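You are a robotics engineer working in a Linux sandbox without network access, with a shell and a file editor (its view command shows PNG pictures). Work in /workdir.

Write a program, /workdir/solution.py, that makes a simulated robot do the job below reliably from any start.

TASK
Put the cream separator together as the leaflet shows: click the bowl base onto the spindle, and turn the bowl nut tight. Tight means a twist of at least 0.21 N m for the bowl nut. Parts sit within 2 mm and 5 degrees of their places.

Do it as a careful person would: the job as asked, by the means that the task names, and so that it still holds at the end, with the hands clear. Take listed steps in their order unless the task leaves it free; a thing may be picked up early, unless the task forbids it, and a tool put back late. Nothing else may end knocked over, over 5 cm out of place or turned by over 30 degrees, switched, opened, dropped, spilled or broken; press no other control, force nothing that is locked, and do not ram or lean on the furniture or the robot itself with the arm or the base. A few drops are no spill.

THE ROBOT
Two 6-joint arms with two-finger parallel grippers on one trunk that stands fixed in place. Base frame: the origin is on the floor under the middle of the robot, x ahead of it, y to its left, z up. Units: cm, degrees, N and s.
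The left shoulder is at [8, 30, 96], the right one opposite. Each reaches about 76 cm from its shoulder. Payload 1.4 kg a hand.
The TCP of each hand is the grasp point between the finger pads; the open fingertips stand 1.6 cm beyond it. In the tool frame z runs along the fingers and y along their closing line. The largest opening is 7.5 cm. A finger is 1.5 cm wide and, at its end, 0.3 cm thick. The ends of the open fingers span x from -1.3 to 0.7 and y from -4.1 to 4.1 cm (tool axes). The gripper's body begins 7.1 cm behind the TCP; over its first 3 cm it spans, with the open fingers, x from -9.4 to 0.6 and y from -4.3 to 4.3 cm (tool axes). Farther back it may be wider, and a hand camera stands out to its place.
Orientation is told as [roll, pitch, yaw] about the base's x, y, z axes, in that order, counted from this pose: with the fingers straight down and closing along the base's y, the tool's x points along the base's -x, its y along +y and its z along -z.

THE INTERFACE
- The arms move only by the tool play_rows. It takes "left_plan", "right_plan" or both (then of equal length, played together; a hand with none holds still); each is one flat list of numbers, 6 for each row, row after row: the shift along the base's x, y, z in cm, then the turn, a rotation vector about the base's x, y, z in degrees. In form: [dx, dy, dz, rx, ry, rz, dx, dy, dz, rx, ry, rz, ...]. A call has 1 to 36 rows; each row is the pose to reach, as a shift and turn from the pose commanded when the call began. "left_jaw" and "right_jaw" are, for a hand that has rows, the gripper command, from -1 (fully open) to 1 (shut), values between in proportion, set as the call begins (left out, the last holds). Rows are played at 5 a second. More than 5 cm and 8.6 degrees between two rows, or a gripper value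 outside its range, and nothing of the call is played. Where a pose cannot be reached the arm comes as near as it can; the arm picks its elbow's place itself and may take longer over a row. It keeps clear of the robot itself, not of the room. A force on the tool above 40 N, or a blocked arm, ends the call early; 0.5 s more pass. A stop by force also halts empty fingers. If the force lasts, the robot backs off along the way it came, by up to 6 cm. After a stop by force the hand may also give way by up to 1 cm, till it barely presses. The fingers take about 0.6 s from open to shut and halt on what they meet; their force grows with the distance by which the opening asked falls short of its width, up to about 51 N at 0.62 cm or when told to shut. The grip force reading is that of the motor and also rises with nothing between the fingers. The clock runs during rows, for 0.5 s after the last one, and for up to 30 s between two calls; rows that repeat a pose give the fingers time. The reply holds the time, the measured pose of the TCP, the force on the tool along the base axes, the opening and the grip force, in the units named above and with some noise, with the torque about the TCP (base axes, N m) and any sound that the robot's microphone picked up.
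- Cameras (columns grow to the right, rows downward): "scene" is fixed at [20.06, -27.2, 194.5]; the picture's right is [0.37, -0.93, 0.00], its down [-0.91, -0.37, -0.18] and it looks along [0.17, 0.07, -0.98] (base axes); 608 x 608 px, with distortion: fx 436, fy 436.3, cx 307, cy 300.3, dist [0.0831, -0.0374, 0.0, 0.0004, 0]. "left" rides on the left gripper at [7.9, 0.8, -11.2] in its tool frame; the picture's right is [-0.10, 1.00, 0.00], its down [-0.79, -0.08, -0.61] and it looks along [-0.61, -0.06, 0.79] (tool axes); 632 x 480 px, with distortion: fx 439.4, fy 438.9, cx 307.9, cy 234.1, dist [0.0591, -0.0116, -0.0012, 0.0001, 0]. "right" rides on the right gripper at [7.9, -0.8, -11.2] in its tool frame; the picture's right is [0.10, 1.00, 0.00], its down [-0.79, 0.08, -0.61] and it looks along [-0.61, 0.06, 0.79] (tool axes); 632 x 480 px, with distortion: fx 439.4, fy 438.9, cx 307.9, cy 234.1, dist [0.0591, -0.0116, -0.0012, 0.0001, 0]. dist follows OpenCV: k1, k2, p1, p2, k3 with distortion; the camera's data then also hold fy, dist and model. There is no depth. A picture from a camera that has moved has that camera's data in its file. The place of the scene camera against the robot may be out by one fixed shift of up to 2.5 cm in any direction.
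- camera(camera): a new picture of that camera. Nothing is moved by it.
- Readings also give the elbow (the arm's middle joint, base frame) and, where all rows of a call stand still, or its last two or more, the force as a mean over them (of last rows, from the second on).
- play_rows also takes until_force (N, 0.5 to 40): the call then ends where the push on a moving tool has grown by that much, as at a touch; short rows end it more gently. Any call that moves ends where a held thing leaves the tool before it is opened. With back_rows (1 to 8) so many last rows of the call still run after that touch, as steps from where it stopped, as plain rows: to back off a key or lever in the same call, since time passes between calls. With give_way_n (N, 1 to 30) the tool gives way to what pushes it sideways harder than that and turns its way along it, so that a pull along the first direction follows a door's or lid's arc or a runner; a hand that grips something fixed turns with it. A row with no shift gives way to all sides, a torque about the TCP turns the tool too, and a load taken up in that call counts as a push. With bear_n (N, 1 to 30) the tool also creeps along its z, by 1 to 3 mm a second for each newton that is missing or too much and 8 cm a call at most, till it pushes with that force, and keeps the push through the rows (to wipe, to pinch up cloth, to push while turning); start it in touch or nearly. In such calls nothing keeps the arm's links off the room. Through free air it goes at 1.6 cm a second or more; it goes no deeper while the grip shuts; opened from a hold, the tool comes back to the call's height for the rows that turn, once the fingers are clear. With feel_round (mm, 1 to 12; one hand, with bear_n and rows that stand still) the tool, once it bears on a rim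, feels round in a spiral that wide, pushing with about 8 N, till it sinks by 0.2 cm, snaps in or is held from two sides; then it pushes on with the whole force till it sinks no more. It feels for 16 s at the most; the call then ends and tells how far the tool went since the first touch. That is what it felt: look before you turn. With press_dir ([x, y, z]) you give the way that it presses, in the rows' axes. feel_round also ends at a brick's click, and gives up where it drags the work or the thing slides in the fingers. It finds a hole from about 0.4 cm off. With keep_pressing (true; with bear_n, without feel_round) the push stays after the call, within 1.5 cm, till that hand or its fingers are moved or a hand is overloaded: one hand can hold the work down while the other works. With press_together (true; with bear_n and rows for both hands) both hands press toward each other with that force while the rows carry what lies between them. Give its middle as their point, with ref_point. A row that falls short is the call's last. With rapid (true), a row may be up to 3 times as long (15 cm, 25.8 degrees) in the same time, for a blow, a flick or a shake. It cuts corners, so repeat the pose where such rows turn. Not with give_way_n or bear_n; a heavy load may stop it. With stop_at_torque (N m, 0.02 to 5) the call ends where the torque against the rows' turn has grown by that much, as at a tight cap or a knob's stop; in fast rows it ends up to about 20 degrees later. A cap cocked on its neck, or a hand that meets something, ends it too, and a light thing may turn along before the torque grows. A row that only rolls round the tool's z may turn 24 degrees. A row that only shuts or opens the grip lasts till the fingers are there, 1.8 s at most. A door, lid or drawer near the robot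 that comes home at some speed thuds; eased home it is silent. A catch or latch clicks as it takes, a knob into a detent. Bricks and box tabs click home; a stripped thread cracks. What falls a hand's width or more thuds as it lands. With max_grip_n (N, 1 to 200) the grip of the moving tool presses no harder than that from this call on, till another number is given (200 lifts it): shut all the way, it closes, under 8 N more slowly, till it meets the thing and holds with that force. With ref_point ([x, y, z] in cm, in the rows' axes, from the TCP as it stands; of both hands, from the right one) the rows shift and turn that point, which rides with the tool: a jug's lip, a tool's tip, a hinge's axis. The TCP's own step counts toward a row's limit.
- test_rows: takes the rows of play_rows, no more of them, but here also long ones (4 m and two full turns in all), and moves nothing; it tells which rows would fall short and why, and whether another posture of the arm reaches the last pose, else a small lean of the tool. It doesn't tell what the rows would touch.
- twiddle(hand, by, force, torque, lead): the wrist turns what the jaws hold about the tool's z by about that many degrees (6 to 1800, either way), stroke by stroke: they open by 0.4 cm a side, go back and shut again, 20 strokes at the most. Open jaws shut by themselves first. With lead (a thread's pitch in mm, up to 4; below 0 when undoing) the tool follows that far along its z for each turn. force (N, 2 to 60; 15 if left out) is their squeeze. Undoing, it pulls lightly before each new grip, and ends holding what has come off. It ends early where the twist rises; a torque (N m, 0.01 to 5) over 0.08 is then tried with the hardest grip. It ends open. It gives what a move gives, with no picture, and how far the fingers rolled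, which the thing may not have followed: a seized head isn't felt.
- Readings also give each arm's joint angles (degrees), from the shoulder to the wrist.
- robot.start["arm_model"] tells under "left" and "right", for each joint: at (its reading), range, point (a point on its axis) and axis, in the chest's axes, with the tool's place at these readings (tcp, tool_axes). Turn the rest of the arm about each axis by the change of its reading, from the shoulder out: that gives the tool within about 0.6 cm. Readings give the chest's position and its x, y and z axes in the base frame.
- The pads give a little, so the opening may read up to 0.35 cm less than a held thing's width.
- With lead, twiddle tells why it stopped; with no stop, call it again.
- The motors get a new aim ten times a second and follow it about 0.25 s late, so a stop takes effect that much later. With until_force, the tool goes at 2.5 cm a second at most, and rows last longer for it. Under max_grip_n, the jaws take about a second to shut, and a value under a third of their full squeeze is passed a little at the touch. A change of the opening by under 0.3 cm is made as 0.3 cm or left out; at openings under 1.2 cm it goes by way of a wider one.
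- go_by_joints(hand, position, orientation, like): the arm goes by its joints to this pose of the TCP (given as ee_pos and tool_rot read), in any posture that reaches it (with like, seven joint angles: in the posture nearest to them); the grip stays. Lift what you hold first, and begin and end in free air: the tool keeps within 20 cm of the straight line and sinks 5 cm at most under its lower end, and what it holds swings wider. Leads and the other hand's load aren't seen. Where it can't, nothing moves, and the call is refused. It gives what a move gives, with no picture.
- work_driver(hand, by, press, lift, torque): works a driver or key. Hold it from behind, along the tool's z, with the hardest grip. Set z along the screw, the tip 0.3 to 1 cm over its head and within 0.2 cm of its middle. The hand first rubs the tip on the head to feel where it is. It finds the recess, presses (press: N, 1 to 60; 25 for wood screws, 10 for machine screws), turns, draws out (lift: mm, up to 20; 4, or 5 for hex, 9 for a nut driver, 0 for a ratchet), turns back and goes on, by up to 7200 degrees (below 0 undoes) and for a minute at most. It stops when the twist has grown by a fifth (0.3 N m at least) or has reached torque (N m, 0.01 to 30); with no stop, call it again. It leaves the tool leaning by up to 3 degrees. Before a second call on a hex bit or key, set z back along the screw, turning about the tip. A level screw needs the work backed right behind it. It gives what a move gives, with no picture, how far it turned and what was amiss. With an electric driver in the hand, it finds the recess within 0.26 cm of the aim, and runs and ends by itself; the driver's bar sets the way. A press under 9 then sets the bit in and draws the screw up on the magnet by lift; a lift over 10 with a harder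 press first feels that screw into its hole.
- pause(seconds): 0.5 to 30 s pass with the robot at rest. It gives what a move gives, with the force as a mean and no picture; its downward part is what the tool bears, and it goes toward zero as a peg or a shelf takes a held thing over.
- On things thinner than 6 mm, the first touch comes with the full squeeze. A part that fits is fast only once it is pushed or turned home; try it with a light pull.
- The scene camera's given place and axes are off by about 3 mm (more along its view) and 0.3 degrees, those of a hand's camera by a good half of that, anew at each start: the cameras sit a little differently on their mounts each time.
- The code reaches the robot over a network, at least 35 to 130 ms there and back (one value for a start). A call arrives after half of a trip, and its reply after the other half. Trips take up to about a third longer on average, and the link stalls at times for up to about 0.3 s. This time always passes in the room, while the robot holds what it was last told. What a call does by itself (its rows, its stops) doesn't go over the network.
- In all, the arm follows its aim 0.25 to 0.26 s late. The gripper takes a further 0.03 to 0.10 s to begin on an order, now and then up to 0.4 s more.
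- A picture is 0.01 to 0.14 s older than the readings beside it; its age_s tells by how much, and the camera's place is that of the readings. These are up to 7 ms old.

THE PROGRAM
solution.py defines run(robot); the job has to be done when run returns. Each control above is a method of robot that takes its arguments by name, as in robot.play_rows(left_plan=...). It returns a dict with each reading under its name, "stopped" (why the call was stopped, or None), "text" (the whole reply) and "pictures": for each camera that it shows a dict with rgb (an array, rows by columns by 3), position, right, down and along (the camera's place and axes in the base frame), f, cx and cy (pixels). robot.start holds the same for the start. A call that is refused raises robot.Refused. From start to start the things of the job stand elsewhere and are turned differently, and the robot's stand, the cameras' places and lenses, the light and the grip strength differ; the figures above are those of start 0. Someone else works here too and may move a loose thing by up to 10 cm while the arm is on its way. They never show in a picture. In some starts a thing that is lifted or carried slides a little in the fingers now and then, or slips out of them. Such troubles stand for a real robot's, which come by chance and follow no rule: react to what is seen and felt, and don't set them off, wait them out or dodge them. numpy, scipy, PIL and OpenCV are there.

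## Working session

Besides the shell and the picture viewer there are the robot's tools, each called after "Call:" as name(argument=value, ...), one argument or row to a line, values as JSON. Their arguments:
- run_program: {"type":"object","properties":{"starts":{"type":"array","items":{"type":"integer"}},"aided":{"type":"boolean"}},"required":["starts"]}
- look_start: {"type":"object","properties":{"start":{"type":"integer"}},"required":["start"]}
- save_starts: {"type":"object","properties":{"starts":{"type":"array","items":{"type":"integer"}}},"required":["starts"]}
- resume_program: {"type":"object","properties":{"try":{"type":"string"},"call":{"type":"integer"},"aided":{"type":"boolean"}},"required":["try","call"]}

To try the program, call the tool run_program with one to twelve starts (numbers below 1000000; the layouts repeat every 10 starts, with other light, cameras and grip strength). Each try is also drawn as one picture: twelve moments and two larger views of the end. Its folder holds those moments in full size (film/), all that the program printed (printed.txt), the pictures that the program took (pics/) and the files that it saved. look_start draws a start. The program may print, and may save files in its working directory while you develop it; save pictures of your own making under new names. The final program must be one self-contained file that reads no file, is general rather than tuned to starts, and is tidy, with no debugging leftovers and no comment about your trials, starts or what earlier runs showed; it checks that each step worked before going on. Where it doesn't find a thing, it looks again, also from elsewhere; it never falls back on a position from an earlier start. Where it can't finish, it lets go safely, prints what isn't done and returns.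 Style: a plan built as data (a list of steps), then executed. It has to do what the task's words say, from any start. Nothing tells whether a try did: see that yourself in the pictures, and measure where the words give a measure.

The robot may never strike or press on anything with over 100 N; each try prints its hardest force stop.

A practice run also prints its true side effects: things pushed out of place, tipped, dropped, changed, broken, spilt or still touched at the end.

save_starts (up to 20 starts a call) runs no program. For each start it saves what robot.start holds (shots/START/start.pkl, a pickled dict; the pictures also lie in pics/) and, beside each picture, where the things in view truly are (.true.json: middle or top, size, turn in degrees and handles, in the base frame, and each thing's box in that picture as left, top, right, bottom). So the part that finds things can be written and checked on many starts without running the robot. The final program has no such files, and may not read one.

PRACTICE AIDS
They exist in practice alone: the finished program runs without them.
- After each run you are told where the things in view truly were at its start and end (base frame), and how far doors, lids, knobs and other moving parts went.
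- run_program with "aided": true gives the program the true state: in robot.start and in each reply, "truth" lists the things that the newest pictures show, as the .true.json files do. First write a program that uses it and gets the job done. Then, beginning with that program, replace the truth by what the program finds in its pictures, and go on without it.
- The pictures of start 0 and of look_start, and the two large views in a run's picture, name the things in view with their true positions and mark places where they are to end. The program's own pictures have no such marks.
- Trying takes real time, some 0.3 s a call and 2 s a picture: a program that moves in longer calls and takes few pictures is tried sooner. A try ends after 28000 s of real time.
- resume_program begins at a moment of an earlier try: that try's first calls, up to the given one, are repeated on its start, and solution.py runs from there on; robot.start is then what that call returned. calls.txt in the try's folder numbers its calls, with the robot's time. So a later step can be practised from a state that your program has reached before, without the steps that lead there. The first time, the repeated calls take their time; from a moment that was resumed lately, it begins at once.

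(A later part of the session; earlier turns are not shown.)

```bash
cd /workdir; ls; wc -l src/*.py; cat src/g_job.py
```

```text
__pycache__
ba0.py
ba1.pkl
ba1.py
ba2.py
ba3.pkl
ba3.py
build.py
cfg.py
col.py
crop.py
crops.py
devlib.py
devpre.py
devrun.py
dv.py
ed.py
err1.py
err2.py
err3.py
errdata.pkl
find20.pkl
find25.pkl
fingers.py
fl.py
geo.py
gt.pkl
hough.py
hough_peg.py
hs.py
kin.py
late.sh
leaf.py
lg.sh
low.py
main.py
mock.py
nut.sh
pegfit.py
pics
poses.py
poses0.pkl
poses12.pkl
poses2.pkl
poses22.pkl
prof0.py
prof1.py
ps.py
runs
sh.py
shots
solution.py
src
src_bak1
src_bak2
src_bak3
src_bak4
start0
t_block.py
t_col.py
t_col2.py
t_elbow.py
t_find.py
t_fing.py
t_hold.py
t_lag.py
t_plan.py
t_route.py
t_study.py
t_w.py
tape.py
tile.py
v
vis.py
    99 src/a_geometry.py
   198 src/b_shapes.py
   348 src/c_picture.py
   416 src/d_arm.py
   238 src/e_world.py
   271 src/f_plan.py
   540 src/g_job.py
  2110 total
# ---------------------------------------------------------------- the job

@dataclass
class Step:
    """One part of the leaflet. Heights are those of its foot above the table."""
    kind: str
    onto: str               # the part that centres it
    seat: float
    mouth: float            # where it first has to fit
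    hover: float            # where it is lined up
    within: float = 0.07    # and how closely
    yaw: float = 0          # counted from the crank
    drop: float = 0         # how far above its seat the fingers have to let it go
    play: bool = True       # whether it has any on the part that centres it
    held: str = None        # what is done before they do
    finish: str = None      # what brings it home after that


DISCS = 7
PLAN = [
    Step("bowl base", "drive unit", 8.24, 9.5, 10.4, held="click"),
    Step("bowl seal", "bowl base", 8.98, 10.2, 18.9, drop=1.3, finish="push_seal"),
    Step("milk distributor", "bowl base", 9.92, 17.9, 18.9),
    *[Step("cone disc", "bowl base", 10.37 + .415 * i, 14.2, 18.9, .14, drop=.8) for i in range(DISCS)],
    Step("top disc", "bowl base", 10.37 + .415 * DISCS, 14.2, 18.9, .1),
    Step("bowl hood", "bowl base", 9.5, 11.2, 18.9),
    Step("bowl nut", "bowl base", 16.72, 17.95, 19.4, drop=1.1, held="start_thread", finish="tighten"),
    Step("bowl guard", "drive unit", 7.83, 8.45, 18.8),
    Step("skim spout", "bowl guard", 12.83, 13.3, 18.8, yaw=120),
    Step("cream spout", "skim spout", 14.83, 16.15, 18.8, yaw=-120),
    Step("float chamber", "cream spout", 16.75, 17.25, 18.8),
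    Step("milk float", "float chamber", 18.73, 21.25, 22.1),
    Step("milk tank", "float chamber", 20.68, 21.25, 22.4),
    Step("tank stopper", "milk tank", 21.42, 23.2, 24.2, drop=1.1, play=False, held="press_in", finish="push_stopper"),
]
WORK_AREA = ((20, -85), (86, 47))
PARKED = np.array([-70, 0, 90, 80, 90, 0.])
TRIES = 6
SEATED = np.array([.2, .2, 3, 3])   # how far aside, high, leaning and turned a part may be seen on its seat
TIGHT = 0.25                        # N m
THREAD = 0.15                       # the nut's way in one turn


class Job:
    """Carries out the steps of the plan."""

    def __init__(self, robot):
        self.world = World(robot)
        self.way_back = None

    # Getting about

    def travel(self, arm, goal):
        for other in self.world.arms:
            if other is not arm and goal is not PARKED:
                self.park(other)
        stations = route(self.world, arm, goal)
        legs = [arm.ramp(pair) for pair in zip(stations, stations[1:])]
        arm.play(np.vstack([np.vstack([rows, rows[-1]]) for rows in legs] + [goal]))

    def park(self, *arms):
        for arm in arms:
            if np.abs(arm.wish - PARKED).max() > 1:
                self.travel(arm, PARKED)

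    def open_hand(self, arm, opening):
        """Sets the empty fingers to an opening; higher up if they would meet something here."""
        for _ in range(3):
            swept = np.vstack([arm.finger_spheres(arm.joints, width) for width in np.linspace(arm.opening, opening, 8)])
            if clearance(swept, self.world.bodies()) < 0.4:
                arm.slide(raised(arm.pose(), 3))
        arm.jaws(opening)

    def aim(self, arm, target, below, within_cm, thing=None):
        """Brings the tool to the pose that target() gives, looking again till the pictures agree."""
        for attempt in range(5):
            if arm.solve(target())[1] > 0.05:
                raise Trouble("the place is out of reach")
            if not attempt or length(arm.offset(target())) > 2:
                self.travel(arm, arm.run_up(target()))
            arm.settle(target(), below, within_cm if attempt else 0.3)
            self.look(arm, thing)
            miss = arm.miss(arm.station(target(), below))
            log("  aim", attempt, miss)  # DEV
            if miss < within_cm * (1.3 + 0.3 * attempt):
                return
        raise Trouble("the hand does not come to rest over its place")

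    # Seeing

    def survey(self):
        """Finds the parts in the scene picture, then looks them over with each hand."""
        world = self.world
        self.park(*world.arms)
        picture = world.scene.snap()
        wanted = ["drive unit"] + [step.kind for step in PLAN]
        hits = {kind: search(picture, kind, levels_of(kind)[0], *WORK_AREA) for kind in set(wanted)}
        for kind, place in share_out(wanted, hits):
            world.enter(picture, world.add(kind), place, 3.0)
            wanted.remove(kind)
        world.study(picture, world.scene, 0.1, rough=False)
        dev_picture(world, picture)  # DEV
        world.front = min((thing.place[0] for thing in world.standing()), default=35)
        for arm in world.arms[::-1]:
            azimuths = [arm.azimuth(thing.place) for thing in world.standing() if arm.distance(thing.place) < 66] or [0]
            for i, azimuth in enumerate(np.linspace(min(azimuths) + 8, max(azimuths) - 8, 5)[::-1]):
                reach, height, pitch = ((36, 97, 0), (46, 95, 22))[i % 2]
                place = arm.chain.pivots[0] * [1, 1, 0] + turned((reach, height), math.radians(azimuth))
                self.travel(arm, arm.solve(pitched(place, azimuth, pitch))[0])
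                world.look(arm)
        for thing in world.things: log(thing.kind, thing.place, thing.yaw, thing.seen)  # DEV
        for part in [world.add(kind) for kind in wanted] + world.standing():
            if part.kind in PARTS and not part.seen:
                with suppress(Trouble):
                    self.find(part)
        if not world.drive.standing:
            raise Trouble("the drive unit is not to be seen")

    def find(self, part):
        """Looks for a part where it was last, then where the scene picture suggests, then all over the table."""
        world = self.world

        def places():
            if part.place.any():
                yield part.place
            self.park(*world.arms)
            picture = world.scene.snap()
            hits = [hit for level in levels_of(part.kind) for hit in search(picture, part.kind, level, *WORK_AREA)]
            for _, place in open_hits(part.kind, sorted(hits, key=lambda hit: -hit[0]), world.taken(part, {}))[:4]:
                yield place
            for y, x in itertools.product(range(-75, 40, 22), (6, 26)):
                yield np.array([world.front + x, y, TABLE])

        for place in places():
            for _ in range(3):
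                view = viewpoint(world, part, np.append(place[:2], TABLE))
                log("FIND", part.kind, place, bool(view))  # DEV
                if not view:
                    break
                self.travel(*view)
                part.standing = False
                picture, shares = world.look(view[0])
                world.spot(picture, part, place, shares)
                if not part.standing:
                    break
                world.look(view[0])
                if length((part.place - place)[:2]) < 3:
                    return
                place = part.place
        raise Trouble(f"the {part.kind} is not to be seen standing on the table")

    def look(self, arm, thing=None):
        """Takes a picture, and makes sure of the part in the hand and of the thing that the hand is going for."""
        expected = thing and thing.pose
        picture, shares = self.world.look(arm)
        if arm.load:
            self.see_load(arm, picture)
        if thing:
            moved = length(step_between(expected, thing.pose) / [2, 2, .7, 1, 1, 15]) > 1
            thing.seen = shares.get(thing, 0) > 0.38 and not moved
            if not thing.seen:
                raise Trouble(f"the {thing.kind} is not where it was")
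        return picture

    def see_load(self, arm, picture):
        """Measures how the part lies in the hand, where it may have slid."""
        part, tool, others = arm.load, arm.pose(), self.world.bodies(arm.load)
        shown, whole = (len(picture.outline(part.shape, tool @ arm.hold, bodies)) for bodies in (others, []))
        if shown < whole / 2:
            return
        turn = np.kron(np.eye(2), tool[:3, :3])
        spread = turn @ np.diag(np.square([.25, .06, .25, 1.5, 5, 1.5])) @ turn.T
        pads = frame(np.eye(3), carry(tool, np.array([0.1, 0, GRIPS[part.kind].depth])))
        slides = [[0, 0, -down, *tool[:3, 1] * tilt] for down in (0, 0.8) for tilt in (0, -12, 12, -26, 26)]
        guesses = nudged(pads, np.array(slides)) @ np.linalg.inv(pads) @ tool @ arm.hold
        pose, share = picture.best_fit(part.shape, guesses, 0.55, others, pads[:3, 3], spread)
        log("  load", share, "moved", step_between(arm.hold, np.linalg.inv(tool) @ pose), "tilt", tilt_of(pose), "opening", arm.opening)  # DEV
        if share < 0.36:
            raise Trouble(f"the {part.kind} is not to be seen in the hand")
        arm.hold = np.linalg.inv(tool) @ pose

    def inspect(self, arm, part, seat):
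        """Measures how a part sits on its seat: its shift and turn from there. Returns whether it was seen.

        Without an arm, or if that one does not see the part, it is looked at from a step back.
        """
        world, spouted = self.world, bool(part.shape.blocks)
        for attempt in range(3):
            if arm is None or spouted or attempt:
                view = viewpoint(world, part, carry(part.pose, np.array([6 * spouted, 0, 1 + 2 * attempt])))
                if not view:
                    continue
                self.travel(*view)
                arm = view[0]
            picture = self.look(arm)
            yaw = facing(picture, part.shape, part.place, part.yaw, 30) if spouted else part.yaw
            guesses = [upright(part.place, yaw)] + [
                nudged(upright(seat.place, yaw), np.array([0, 0, height, *lean, 0]))
                for height in (0, .5, 1, seat.mouth) for lean in ((0, 0), (8, 0), (-8, 0), (0, 8), (0, -8))]
            pose, share = picture.best_fit(part.shape, guesses, 0.55, world.bodies(part), part.place, SITTING,
                                           seat.place[2] - 0.3)
            part.miss = step_between(upright(seat.place, seat.yaw if spouted else yaw), pose)
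            log("  left", part.place - seat.place, share, part.miss); dev_truth(world, part, pose)  # DEV
            if share > 0.5 - 0.05 * attempt:
                return True
        return False

    # Handling

    def take(self, part, leg):
        """Grips a part and lifts it clear."""
        world, arm, grip = self.world, leg.arm, leg.grip
        rise = grip.headroom(part)

        def grasp():
            return grip.tool(part.place, part.yaw + leg.heading, leg.pitch, leg.side)

        self.open_hand(arm, grip.opening(grip.gap))
        world.belief.blur(part.cells[:2], 0.15)
        self.aim(arm, lambda: raised(grasp(), rise), rise, 0.11, part)
        arm.slide(grasp())
        if arm.offset(grasp())[2] > 0.7:
            raise Trouble("the fingers are held up")
        arm.trim(grasp(), 0.25, 0.2)
        arm.jaws(0, 6, 9)
        arm.jaws(0, grip.force, 4)
        log("  shut", arm.offset(grasp()), arm.opening, arm.reading[arm.side + "_gripper_force"])  # DEV
        if abs(arm.opening - grip.width) > 0.5:
            arm.jaws(grip.opening(grip.gap))
            raise Trouble(f"the fingers did not close on the {part.kind}")
        stand, lifted = part.stand, raised(grasp(), max(rise, world.lift_for(part, part.place)))
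        origin = stand_site(stand, part.kind) if stand else table_site(world.drive, part.place)
        self.way_back = replace(leg, site=origin, yaw=part.yaw) if stand or part.place[2] < TABLE + 1 else leg
        arm.load, arm.hold, part.standing, part.stand = part, np.linalg.inv(arm.pose()) @ part.pose, False, None
        arm.hold[1, 3] = -leg.side * grip.aside
        arm.slide(lifted)
        if stand:
            world.jog(stand)
        self.look(arm)

    def lower(self, leg):
        """Lines the part in the hand up over its site and lowers it there."""
        arm, site = leg.arm, leg.site
        brink = site.drop if site.drop > site.mouth else site.mouth + 0.7

        def lined_up(slack):
            if site.within >= 0.1 or site.hover - brink < 1:
                return True
            arm.slide(leg.tool(brink))
            self.look(arm)
            log("  brink", arm.offset(leg.tool(brink))); dev_truth(self.world, arm.load, arm.pose() @ arm.hold)  # DEV
            if abs(arm.offset(leg.tool(brink))[1]) > slack:
                return False
            arm.trim(leg.tool(brink), 0.07, 0.25)
            return True

        def landed():
            arm.slide(leg.tool(site.drop or 0.1))
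            self.look(arm)
            log("  lowered", arm.offset(leg.tool(0)), tilt_of(arm.pose() @ arm.hold), arm.reading[arm.side + "_ft_force"]); dev_truth(self.world, arm.load, arm.pose() @ arm.hold)  # DEV
            return arm.offset(leg.tool(site.drop))[2] < 0.35 + site.drop / 12

        for attempt in range(5):
            self.aim(arm, lambda: leg.tool(site.hover), site.hover - site.mouth, site.within, site.stand)
            dev_truth(self.world, arm.load, arm.pose() @ arm.hold)  # DEV
            if lined_up(0.08 + 0.03 * attempt):
                if landed():
                    return
                self.circle(leg)
                if landed():
                    return
            arm.slide(leg.tool(site.hover))
        raise Trouble(f"the {arm.load.kind} does not go down to its place")

    def circle(self, leg):
        """Moves a part that has caught on a rim round in a spiral, under a light push, for it to drop in."""
        height, turns = leg.arm.offset(leg.tool(0))[2] - 0.1, np.linspace(0, 3, 28)
        spiral = turned([1, 0], math.pi * (1 + 2 * turns))[:, :2] * (0.15 + 0.08 * turns)[:, None]
        leg.arm.sweep(np.array([leg.tool(height, *shift) for shift in [*spiral, (0, 0)]]), 4)
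        log("  circled", leg.arm.offset(leg.tool(0)))  # DEV

    def let_go(self, leg):
        """Opens the fingers and rises clear of the part."""
        arm, site, part = leg.arm, leg.site, leg.arm.load
        pose = arm.pose() @ arm.hold
        arm.load, part.stand = None, site.stand
        part.put(site.place, bearing(pose[:, 0]), [.1, .1, .06, 2], site.anchor)
        arm.jaws(leg.grip.opening(leg.grip.slack))
        arm.slide(raised(arm.pose(), leg.grip.headroom(part)))

    def draw_near(self, part):
        """Hooks the fingertips into a spout that lies too far off for a grip, and draws it nearer."""
        if not part.shape.blocks:
            raise Trouble(f"no grip takes the {part.kind} to its place")
        arm, yaw, pitch = best_hold(self.world, part, SPOUT_HOOK, part.pose)
        ways = [np.linspace(0, turned((far, 0), math.radians(yaw + 180 + aside)), 2 * far)
                for far in (8, 6, 4, 2) for aside in (0, -20, 20)]
        ways = [way for way in ways if has_room(self.world, part, upright(part.place + way, part.yaw))]
        if not ways:
            raise Trouble(f"there is no room to draw the {part.kind} nearer")
        log("DRAW", part.place, ways[0][-1], arm.side, pitch)  # DEV
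        self.open_hand(arm, SPOUT_HOOK.width)
        self.aim(arm, lambda: raised(SPOUT_HOOK.tool(part.place, yaw, pitch), 2.5), 2.5, 0.15, part)
        hook = SPOUT_HOOK.tool(part.place, yaw, pitch)
        arm.slide(hook)
        arm.trim(hook, 0.3, 0.2)
        part.seen = False
        arm.sweep(frame(hook[:3, :3], hook[:3, 3] + np.vstack([ways[0], ways[0][-2]])), 1.5)
        part.put(part.place + ways[0][-1], part.yaw, [.5, .5, .03, 10])
        arm.slide(raised(arm.pose(), 3))

    # Bringing parts home

    def click(self, leg):
        """Presses the bowl base down till its catch is heard."""
        for force in (20, 28, 33):
            leg.arm.press(force)
            log("  press", force, step_between(upright(leg.site.place, leg.yaw), leg.arm.pose() @ leg.arm.hold), leg.arm.reading[leg.arm.side + "_ft_force"])  # DEV
            if "heard" in leg.arm.reading["text"]:
                return
        raise Trouble("the bowl base does not click onto the spindle")

    def reach_for(self, part, seat, grip, height):
        """Brings the fingers down to a part that is on its way home. Returns the arm and the tool's pose."""
        arm, yaw, pitch = best_hold(self.world, part, grip, upright(seat.place + height * UP))

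        def tool():
            return grip.tool(seat.place + height * UP, yaw, pitch)

        self.open_hand(arm, grip.opening(grip.gap))
        self.aim(arm, lambda: raised(tool(), 2.2), 1.8, 0.08)
        arm.slide(tool())
        return arm, tool()

    def push(self, part, seat, grip, height, force):
        """Pushes a part down with the fingertips. Returns whether it is then seen on its seat."""
        arm, tool = self.reach_for(part, seat, grip, height)
        arm.press(force)
        arm.slide(raised(tool, 2))
        part.put(seat.place, part.yaw, [.1, .1, .3, 2], seat.anchor)
        return self.inspect(arm, part, seat) and part.miss[2] < 0.16 and length(part.miss[3:5]) < 3

    def push_seal(self, seal, seat):
        """Pushes the seal down over the hub; one that lies askew is centred first."""
        for force in (22, 29, 33):
            for swing in (-45, 45) if length(seal.miss[3:5]) > 5 or force > 22 else ():
                arm, tool = self.reach_for(seal, seat, replace(SEAL_SQUEEZE, swing=swing), 0)
                arm.jaws(0, 6, 9)
                log("  squeezed", arm.opening)  # DEV
                arm.jaws(FULL_OPENING)
                arm.slide(raised(tool, 3))
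            if self.push(seal, seat, SEAL_PUSH, 0.2, force):
                return
        raise Trouble("the bowl seal does not go home")

    def press_in(self, leg):
        """Presses the stopper into its socket bit by bit, so as not to shove the tank aside."""
        arm = leg.arm
        for force in (12, 19, 26, 33):
            for _ in range(3):
                height = arm.offset(leg.tool(0))[2]
                arm.slide(leg.tool(height))
                arm.press(force, np.clip(height, 0, 0.3))
                self.look(arm)
                log("  press", force, arm.offset(leg.tool(0)), tilt_of(arm.pose() @ arm.hold), arm.reading[arm.side + "_ft_force"]); dev_truth(self.world, arm.load, arm.pose() @ arm.hold)  # DEV
                if not 0.1 < arm.offset(leg.tool(0))[2] < height - 0.15:
                    break

    def push_stopper(self, stopper, seat):
        """Pushes the stopper down by its knob if it still stands high."""
        if stopper.miss[2] > 0.16 and not any(
                self.push(stopper, seat, STOPPER_PUSH, stopper.miss[2] - 0.4, force) for force in (28, 33)):
            raise Trouble("the tank stopper does not go home")

    def start_thread(self, leg):
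        """Gives the nut a first turn under a push, and makes sure that it is on its thread."""
        arm = leg.arm
        for _ in range(3):
            poses = np.array([replace(leg, yaw=leg.yaw - turn).tool(0.85) for turn in range(0, 51, 5)])
            with suppress(Stopped):
                arm.sweep(poses[np.cumprod(arm.reaches(poses)[1]) > 0], 6, stop_at_torque=TIGHT)
            self.look(arm)
            log("  started", arm.offset(leg.tool(0)), tilt_of(arm.pose() @ arm.hold)); dev_truth(self.world, arm.load, arm.pose() @ arm.hold)  # DEV
            if arm.offset(leg.tool(0))[2] < leg.site.mouth - 0.12:
                return
            arm.slide(raised(arm.pose(), 2))
            self.lower(leg)
        raise Trouble("the bowl nut does not go onto its thread")

    def tighten(self, nut, seat):
        """Turns the nut down stroke by stroke, then on with a hard grip till its twist has been felt twice."""
        world, grip, height = self.world, GRIPS[nut.kind], nut.miss[2]
        arm, tool = self.reach_for(nut, seat, grip, height)
        azimuth, pitch = arm.azimuth(seat.place), 180 - tilt_of(tool)

        def stroke(swings):
            return np.array([grip.tool(seat.place + height * UP, azimuth + swing, pitch) for swing in swings])

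        swings = np.linspace(-56, 56, 17)
        joints, reached = arm.reaches(stroke(swings))
        swings = swings[reached & (clearance(arm.body_spheres(joints), world.bodies()) > 1)]
        sink, felt = THREAD * np.ptp(swings) / 360, 0
        for count in range(int(height / sink) + 12):
            dev_state(self)  # DEV
            arm.jaws(grip.opening(grip.slack), rows=1)
            arm.sweep(stroke(swings[swings > wrap(bearing(arm.pose()[:, 2]) - azimuth) - 5]))
            arm.jaws(0, 38 if height < 0.12 else 12, 1)
            try:
                arm.sweep(stroke(swings[::-1]), 4 if height > 0.75 else 2, stop_at_torque=TIGHT)
                twisted = arm.twist(seat.place) > TIGHT + 0.08
            except Stopped as stop:
                twisted = "torque" in str(stop)
            log("  stroke", count, height, "swing", wrap(bearing(arm.pose()[:, 2]) - azimuth), "twist", twisted, arm.twist(seat.place), arm.opening, arm.reading[arm.side + "_gripper_force"], "up", arm.offset(stroke([0])[0])[2])  # DEV
            height = max(height - sink, 0)
            if count % 4 == 3 or twisted:
                nut.put(seat.place + height * UP, nut.yaw, [.03, .03, .12, 2], seat.anchor)
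                self.look(arm)
                height = nut.place[2] - seat.place[2]
                log("  nut", height); dev_truth(world, nut, nut.pose)  # DEV
                felt += twisted and height < 0.12
                if felt == 2:
                    break
        arm.jaws(grip.opening(grip.slack))
        arm.slide(raised(arm.pose(), grip.headroom(nut)))
        nut.miss[2] = height
        if felt < 2:
            raise Trouble("the bowl nut does not come tight")

    # The steps

    def move_on(self, part, step, patience):
        """Takes a part one leg further on its way to its seat."""
        world, seat = self.world, self.seat_of(step)
        if not (part.standing and part.seen):
            if length((part.place - seat.place)[:2]) < 3 and self.check(None, part, step, patience):
                return
            self.find(part)
        leg = plan_leg(world, part, seat, 15) or plan_leg(world, part, seat, 50)
        if leg is None:
            self.draw_near(part)
            return
        log("LEG", part.kind, leg.arm.side, leg.pitch, leg.side, "swing", wrap(part.yaw + leg.heading - leg.arm.azimuth(part.place)), wrap(leg.yaw + leg.heading - leg.arm.azimuth(leg.site.place)), "to", leg.site.place, "elbow", leg.arm.solve(raised(leg.grip.tool(part.place, part.yaw + leg.heading, leg.pitch, leg.side), 3))[0][2], leg.arm.solve(leg.grip.tool(leg.site.place + leg.site.hover * UP, leg.yaw + leg.heading, leg.pitch, leg.side))[0][2])  # DEV
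        try:
            self.take(part, leg)
            self.lower(leg)
            if leg.site is seat and step.held:
                getattr(self, step.held)(leg)
        except Trouble:
            part.failures.append((leg.arm, leg.pitch))
            raise
        self.let_go(leg)
        if leg.site is seat and not self.check(leg.arm, part, step, patience):
            raise Trouble(f"the {part.kind} is not to be seen where it was put")

    def check(self, arm, part, step, patience):
        """Looks whether a part is on its seat, or on its way there for the step's finish. Returns whether it was seen."""
        seat = self.seat_of(step)
        rest = 0.6 * step.drop * bool(step.finish)
        part.put(seat.place + rest * UP, part.yaw, [.1, .1, .06 + rest / 2, 2], seat.anchor)
        part.fitted = True
        part.fitted = part.seen = part.standing = self.inspect(arm, part, seat)
        faults = np.array([length(part.miss[:2]), part.miss[2], length(part.miss[3:5]), abs(part.miss[5])])
        if part.seen and (faults > ([.7, 1.6, 20, 20] if step.finish else SEATED * patience)).any():
            part.fitted = False
            part.put(seat.place + part.miss[:3], seat.yaw + part.miss[5], [.1, .1, .1, 2], seat.anchor)
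            raise Trouble(f"the {part.kind} does not sit in its place")
        return part.seen

    def seat_of(self, step):
        """A part's seat: on the middle of the part below it or, if it has play, halfway to the spindle's axis."""
        drive, below = self.world.drive, self.world.standing(step.onto)[0]
        return Site(below, step.seat, step.hover - step.seat, step.mouth - step.seat, step.drop, step.within,
                    (drive.place - below.place)[:2] / 2 * step.play, drive.yaw + step.yaw)

    def fit(self, step):
        """Does one step of the plan. After a trouble it frees the hands and tries again."""
        world = self.world
        loose = [thing for thing in world.things if thing.kind == step.kind and not thing.fitted]
        part = min(loose, key=lambda thing: (not thing.standing, world.arms[0].distance(thing.place)))
        for attempt in range(TRIES):
            try:
                for _ in range(5):
                    if not part.fitted:
                        self.move_on(part, step, 1 + 0.2 * attempt)
                if not part.fitted:
                    raise Trouble(f"the {part.kind} does not get to its place")
                if step.finish:
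                    getattr(self, step.finish)(part, self.seat_of(step))
                return
            except (Trouble, ValueError) as trouble:
                log("TROUBLE", trouble, "" if isinstance(trouble, Trouble) else traceback.format_exc())  # DEV
                for arm in world.arms:
                    self.free(arm)
                if attempt == TRIES - 1:
                    raise Trouble(trouble) from trouble
                print(f"Trying again, as {trouble}.")

    def put_back(self, arm):
        """Sets the part in the hand down where it came from, or else on another free site."""
        world, part, back = self.world, arm.load, self.way_back
        others = [replace(back, site=site, yaw=arm.azimuth(site.place) - back.heading)
                  for site in empty_stands(world, part) or empty_spots(world, part)]
        for leg in [back] + [leg for leg in others if leg.site.stand or has_room(world, part, upright(leg.site.place, leg.yaw))]:
            if arm.opening < back.grip.width / 2 - 0.1:
                return
            with suppress(Trouble):
                arm.slide(raised(arm.pose(), world.lift_for(part, (arm.pose() @ arm.hold)[:3, 3])))
                self.lower(leg)
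                self.let_go(leg)
                return
        with suppress(Trouble):
            self.travel(arm, arm.run_up(back.tool(back.site.hover)))
            arm.slide(back.tool(back.site.drop))
            self.let_go(back)

    def free(self, arm):
        """Empties a hand and lifts it clear."""
        if arm.load:
            self.put_back(arm)
        if arm.load:
            arm.load.put((arm.pose() @ arm.hold)[:3, 3], arm.load.yaw, [3, 3, 3, 10])
            arm.load.standing, arm.load = False, None
        with suppress(Trouble):
            if clearance(arm.spheres(arm.joints[None]), self.world.bodies())[0] < 1.5:
                arm.jaws(arm.opening + 1)
                arm.slide(raised(arm.pose(), 5))


def run(robot):
    job = Job(robot)
    undone = list(PLAN)
    try:
        job.survey()
        while undone:
            job.fit(undone[0])
            del undone[0]
    except Trouble as trouble:
        print(f"Stopped, as {trouble}. Not done: {', '.join(step.kind for step in undone)}.")
    with suppress(Trouble):
        job.park(*job.world.arms)
```

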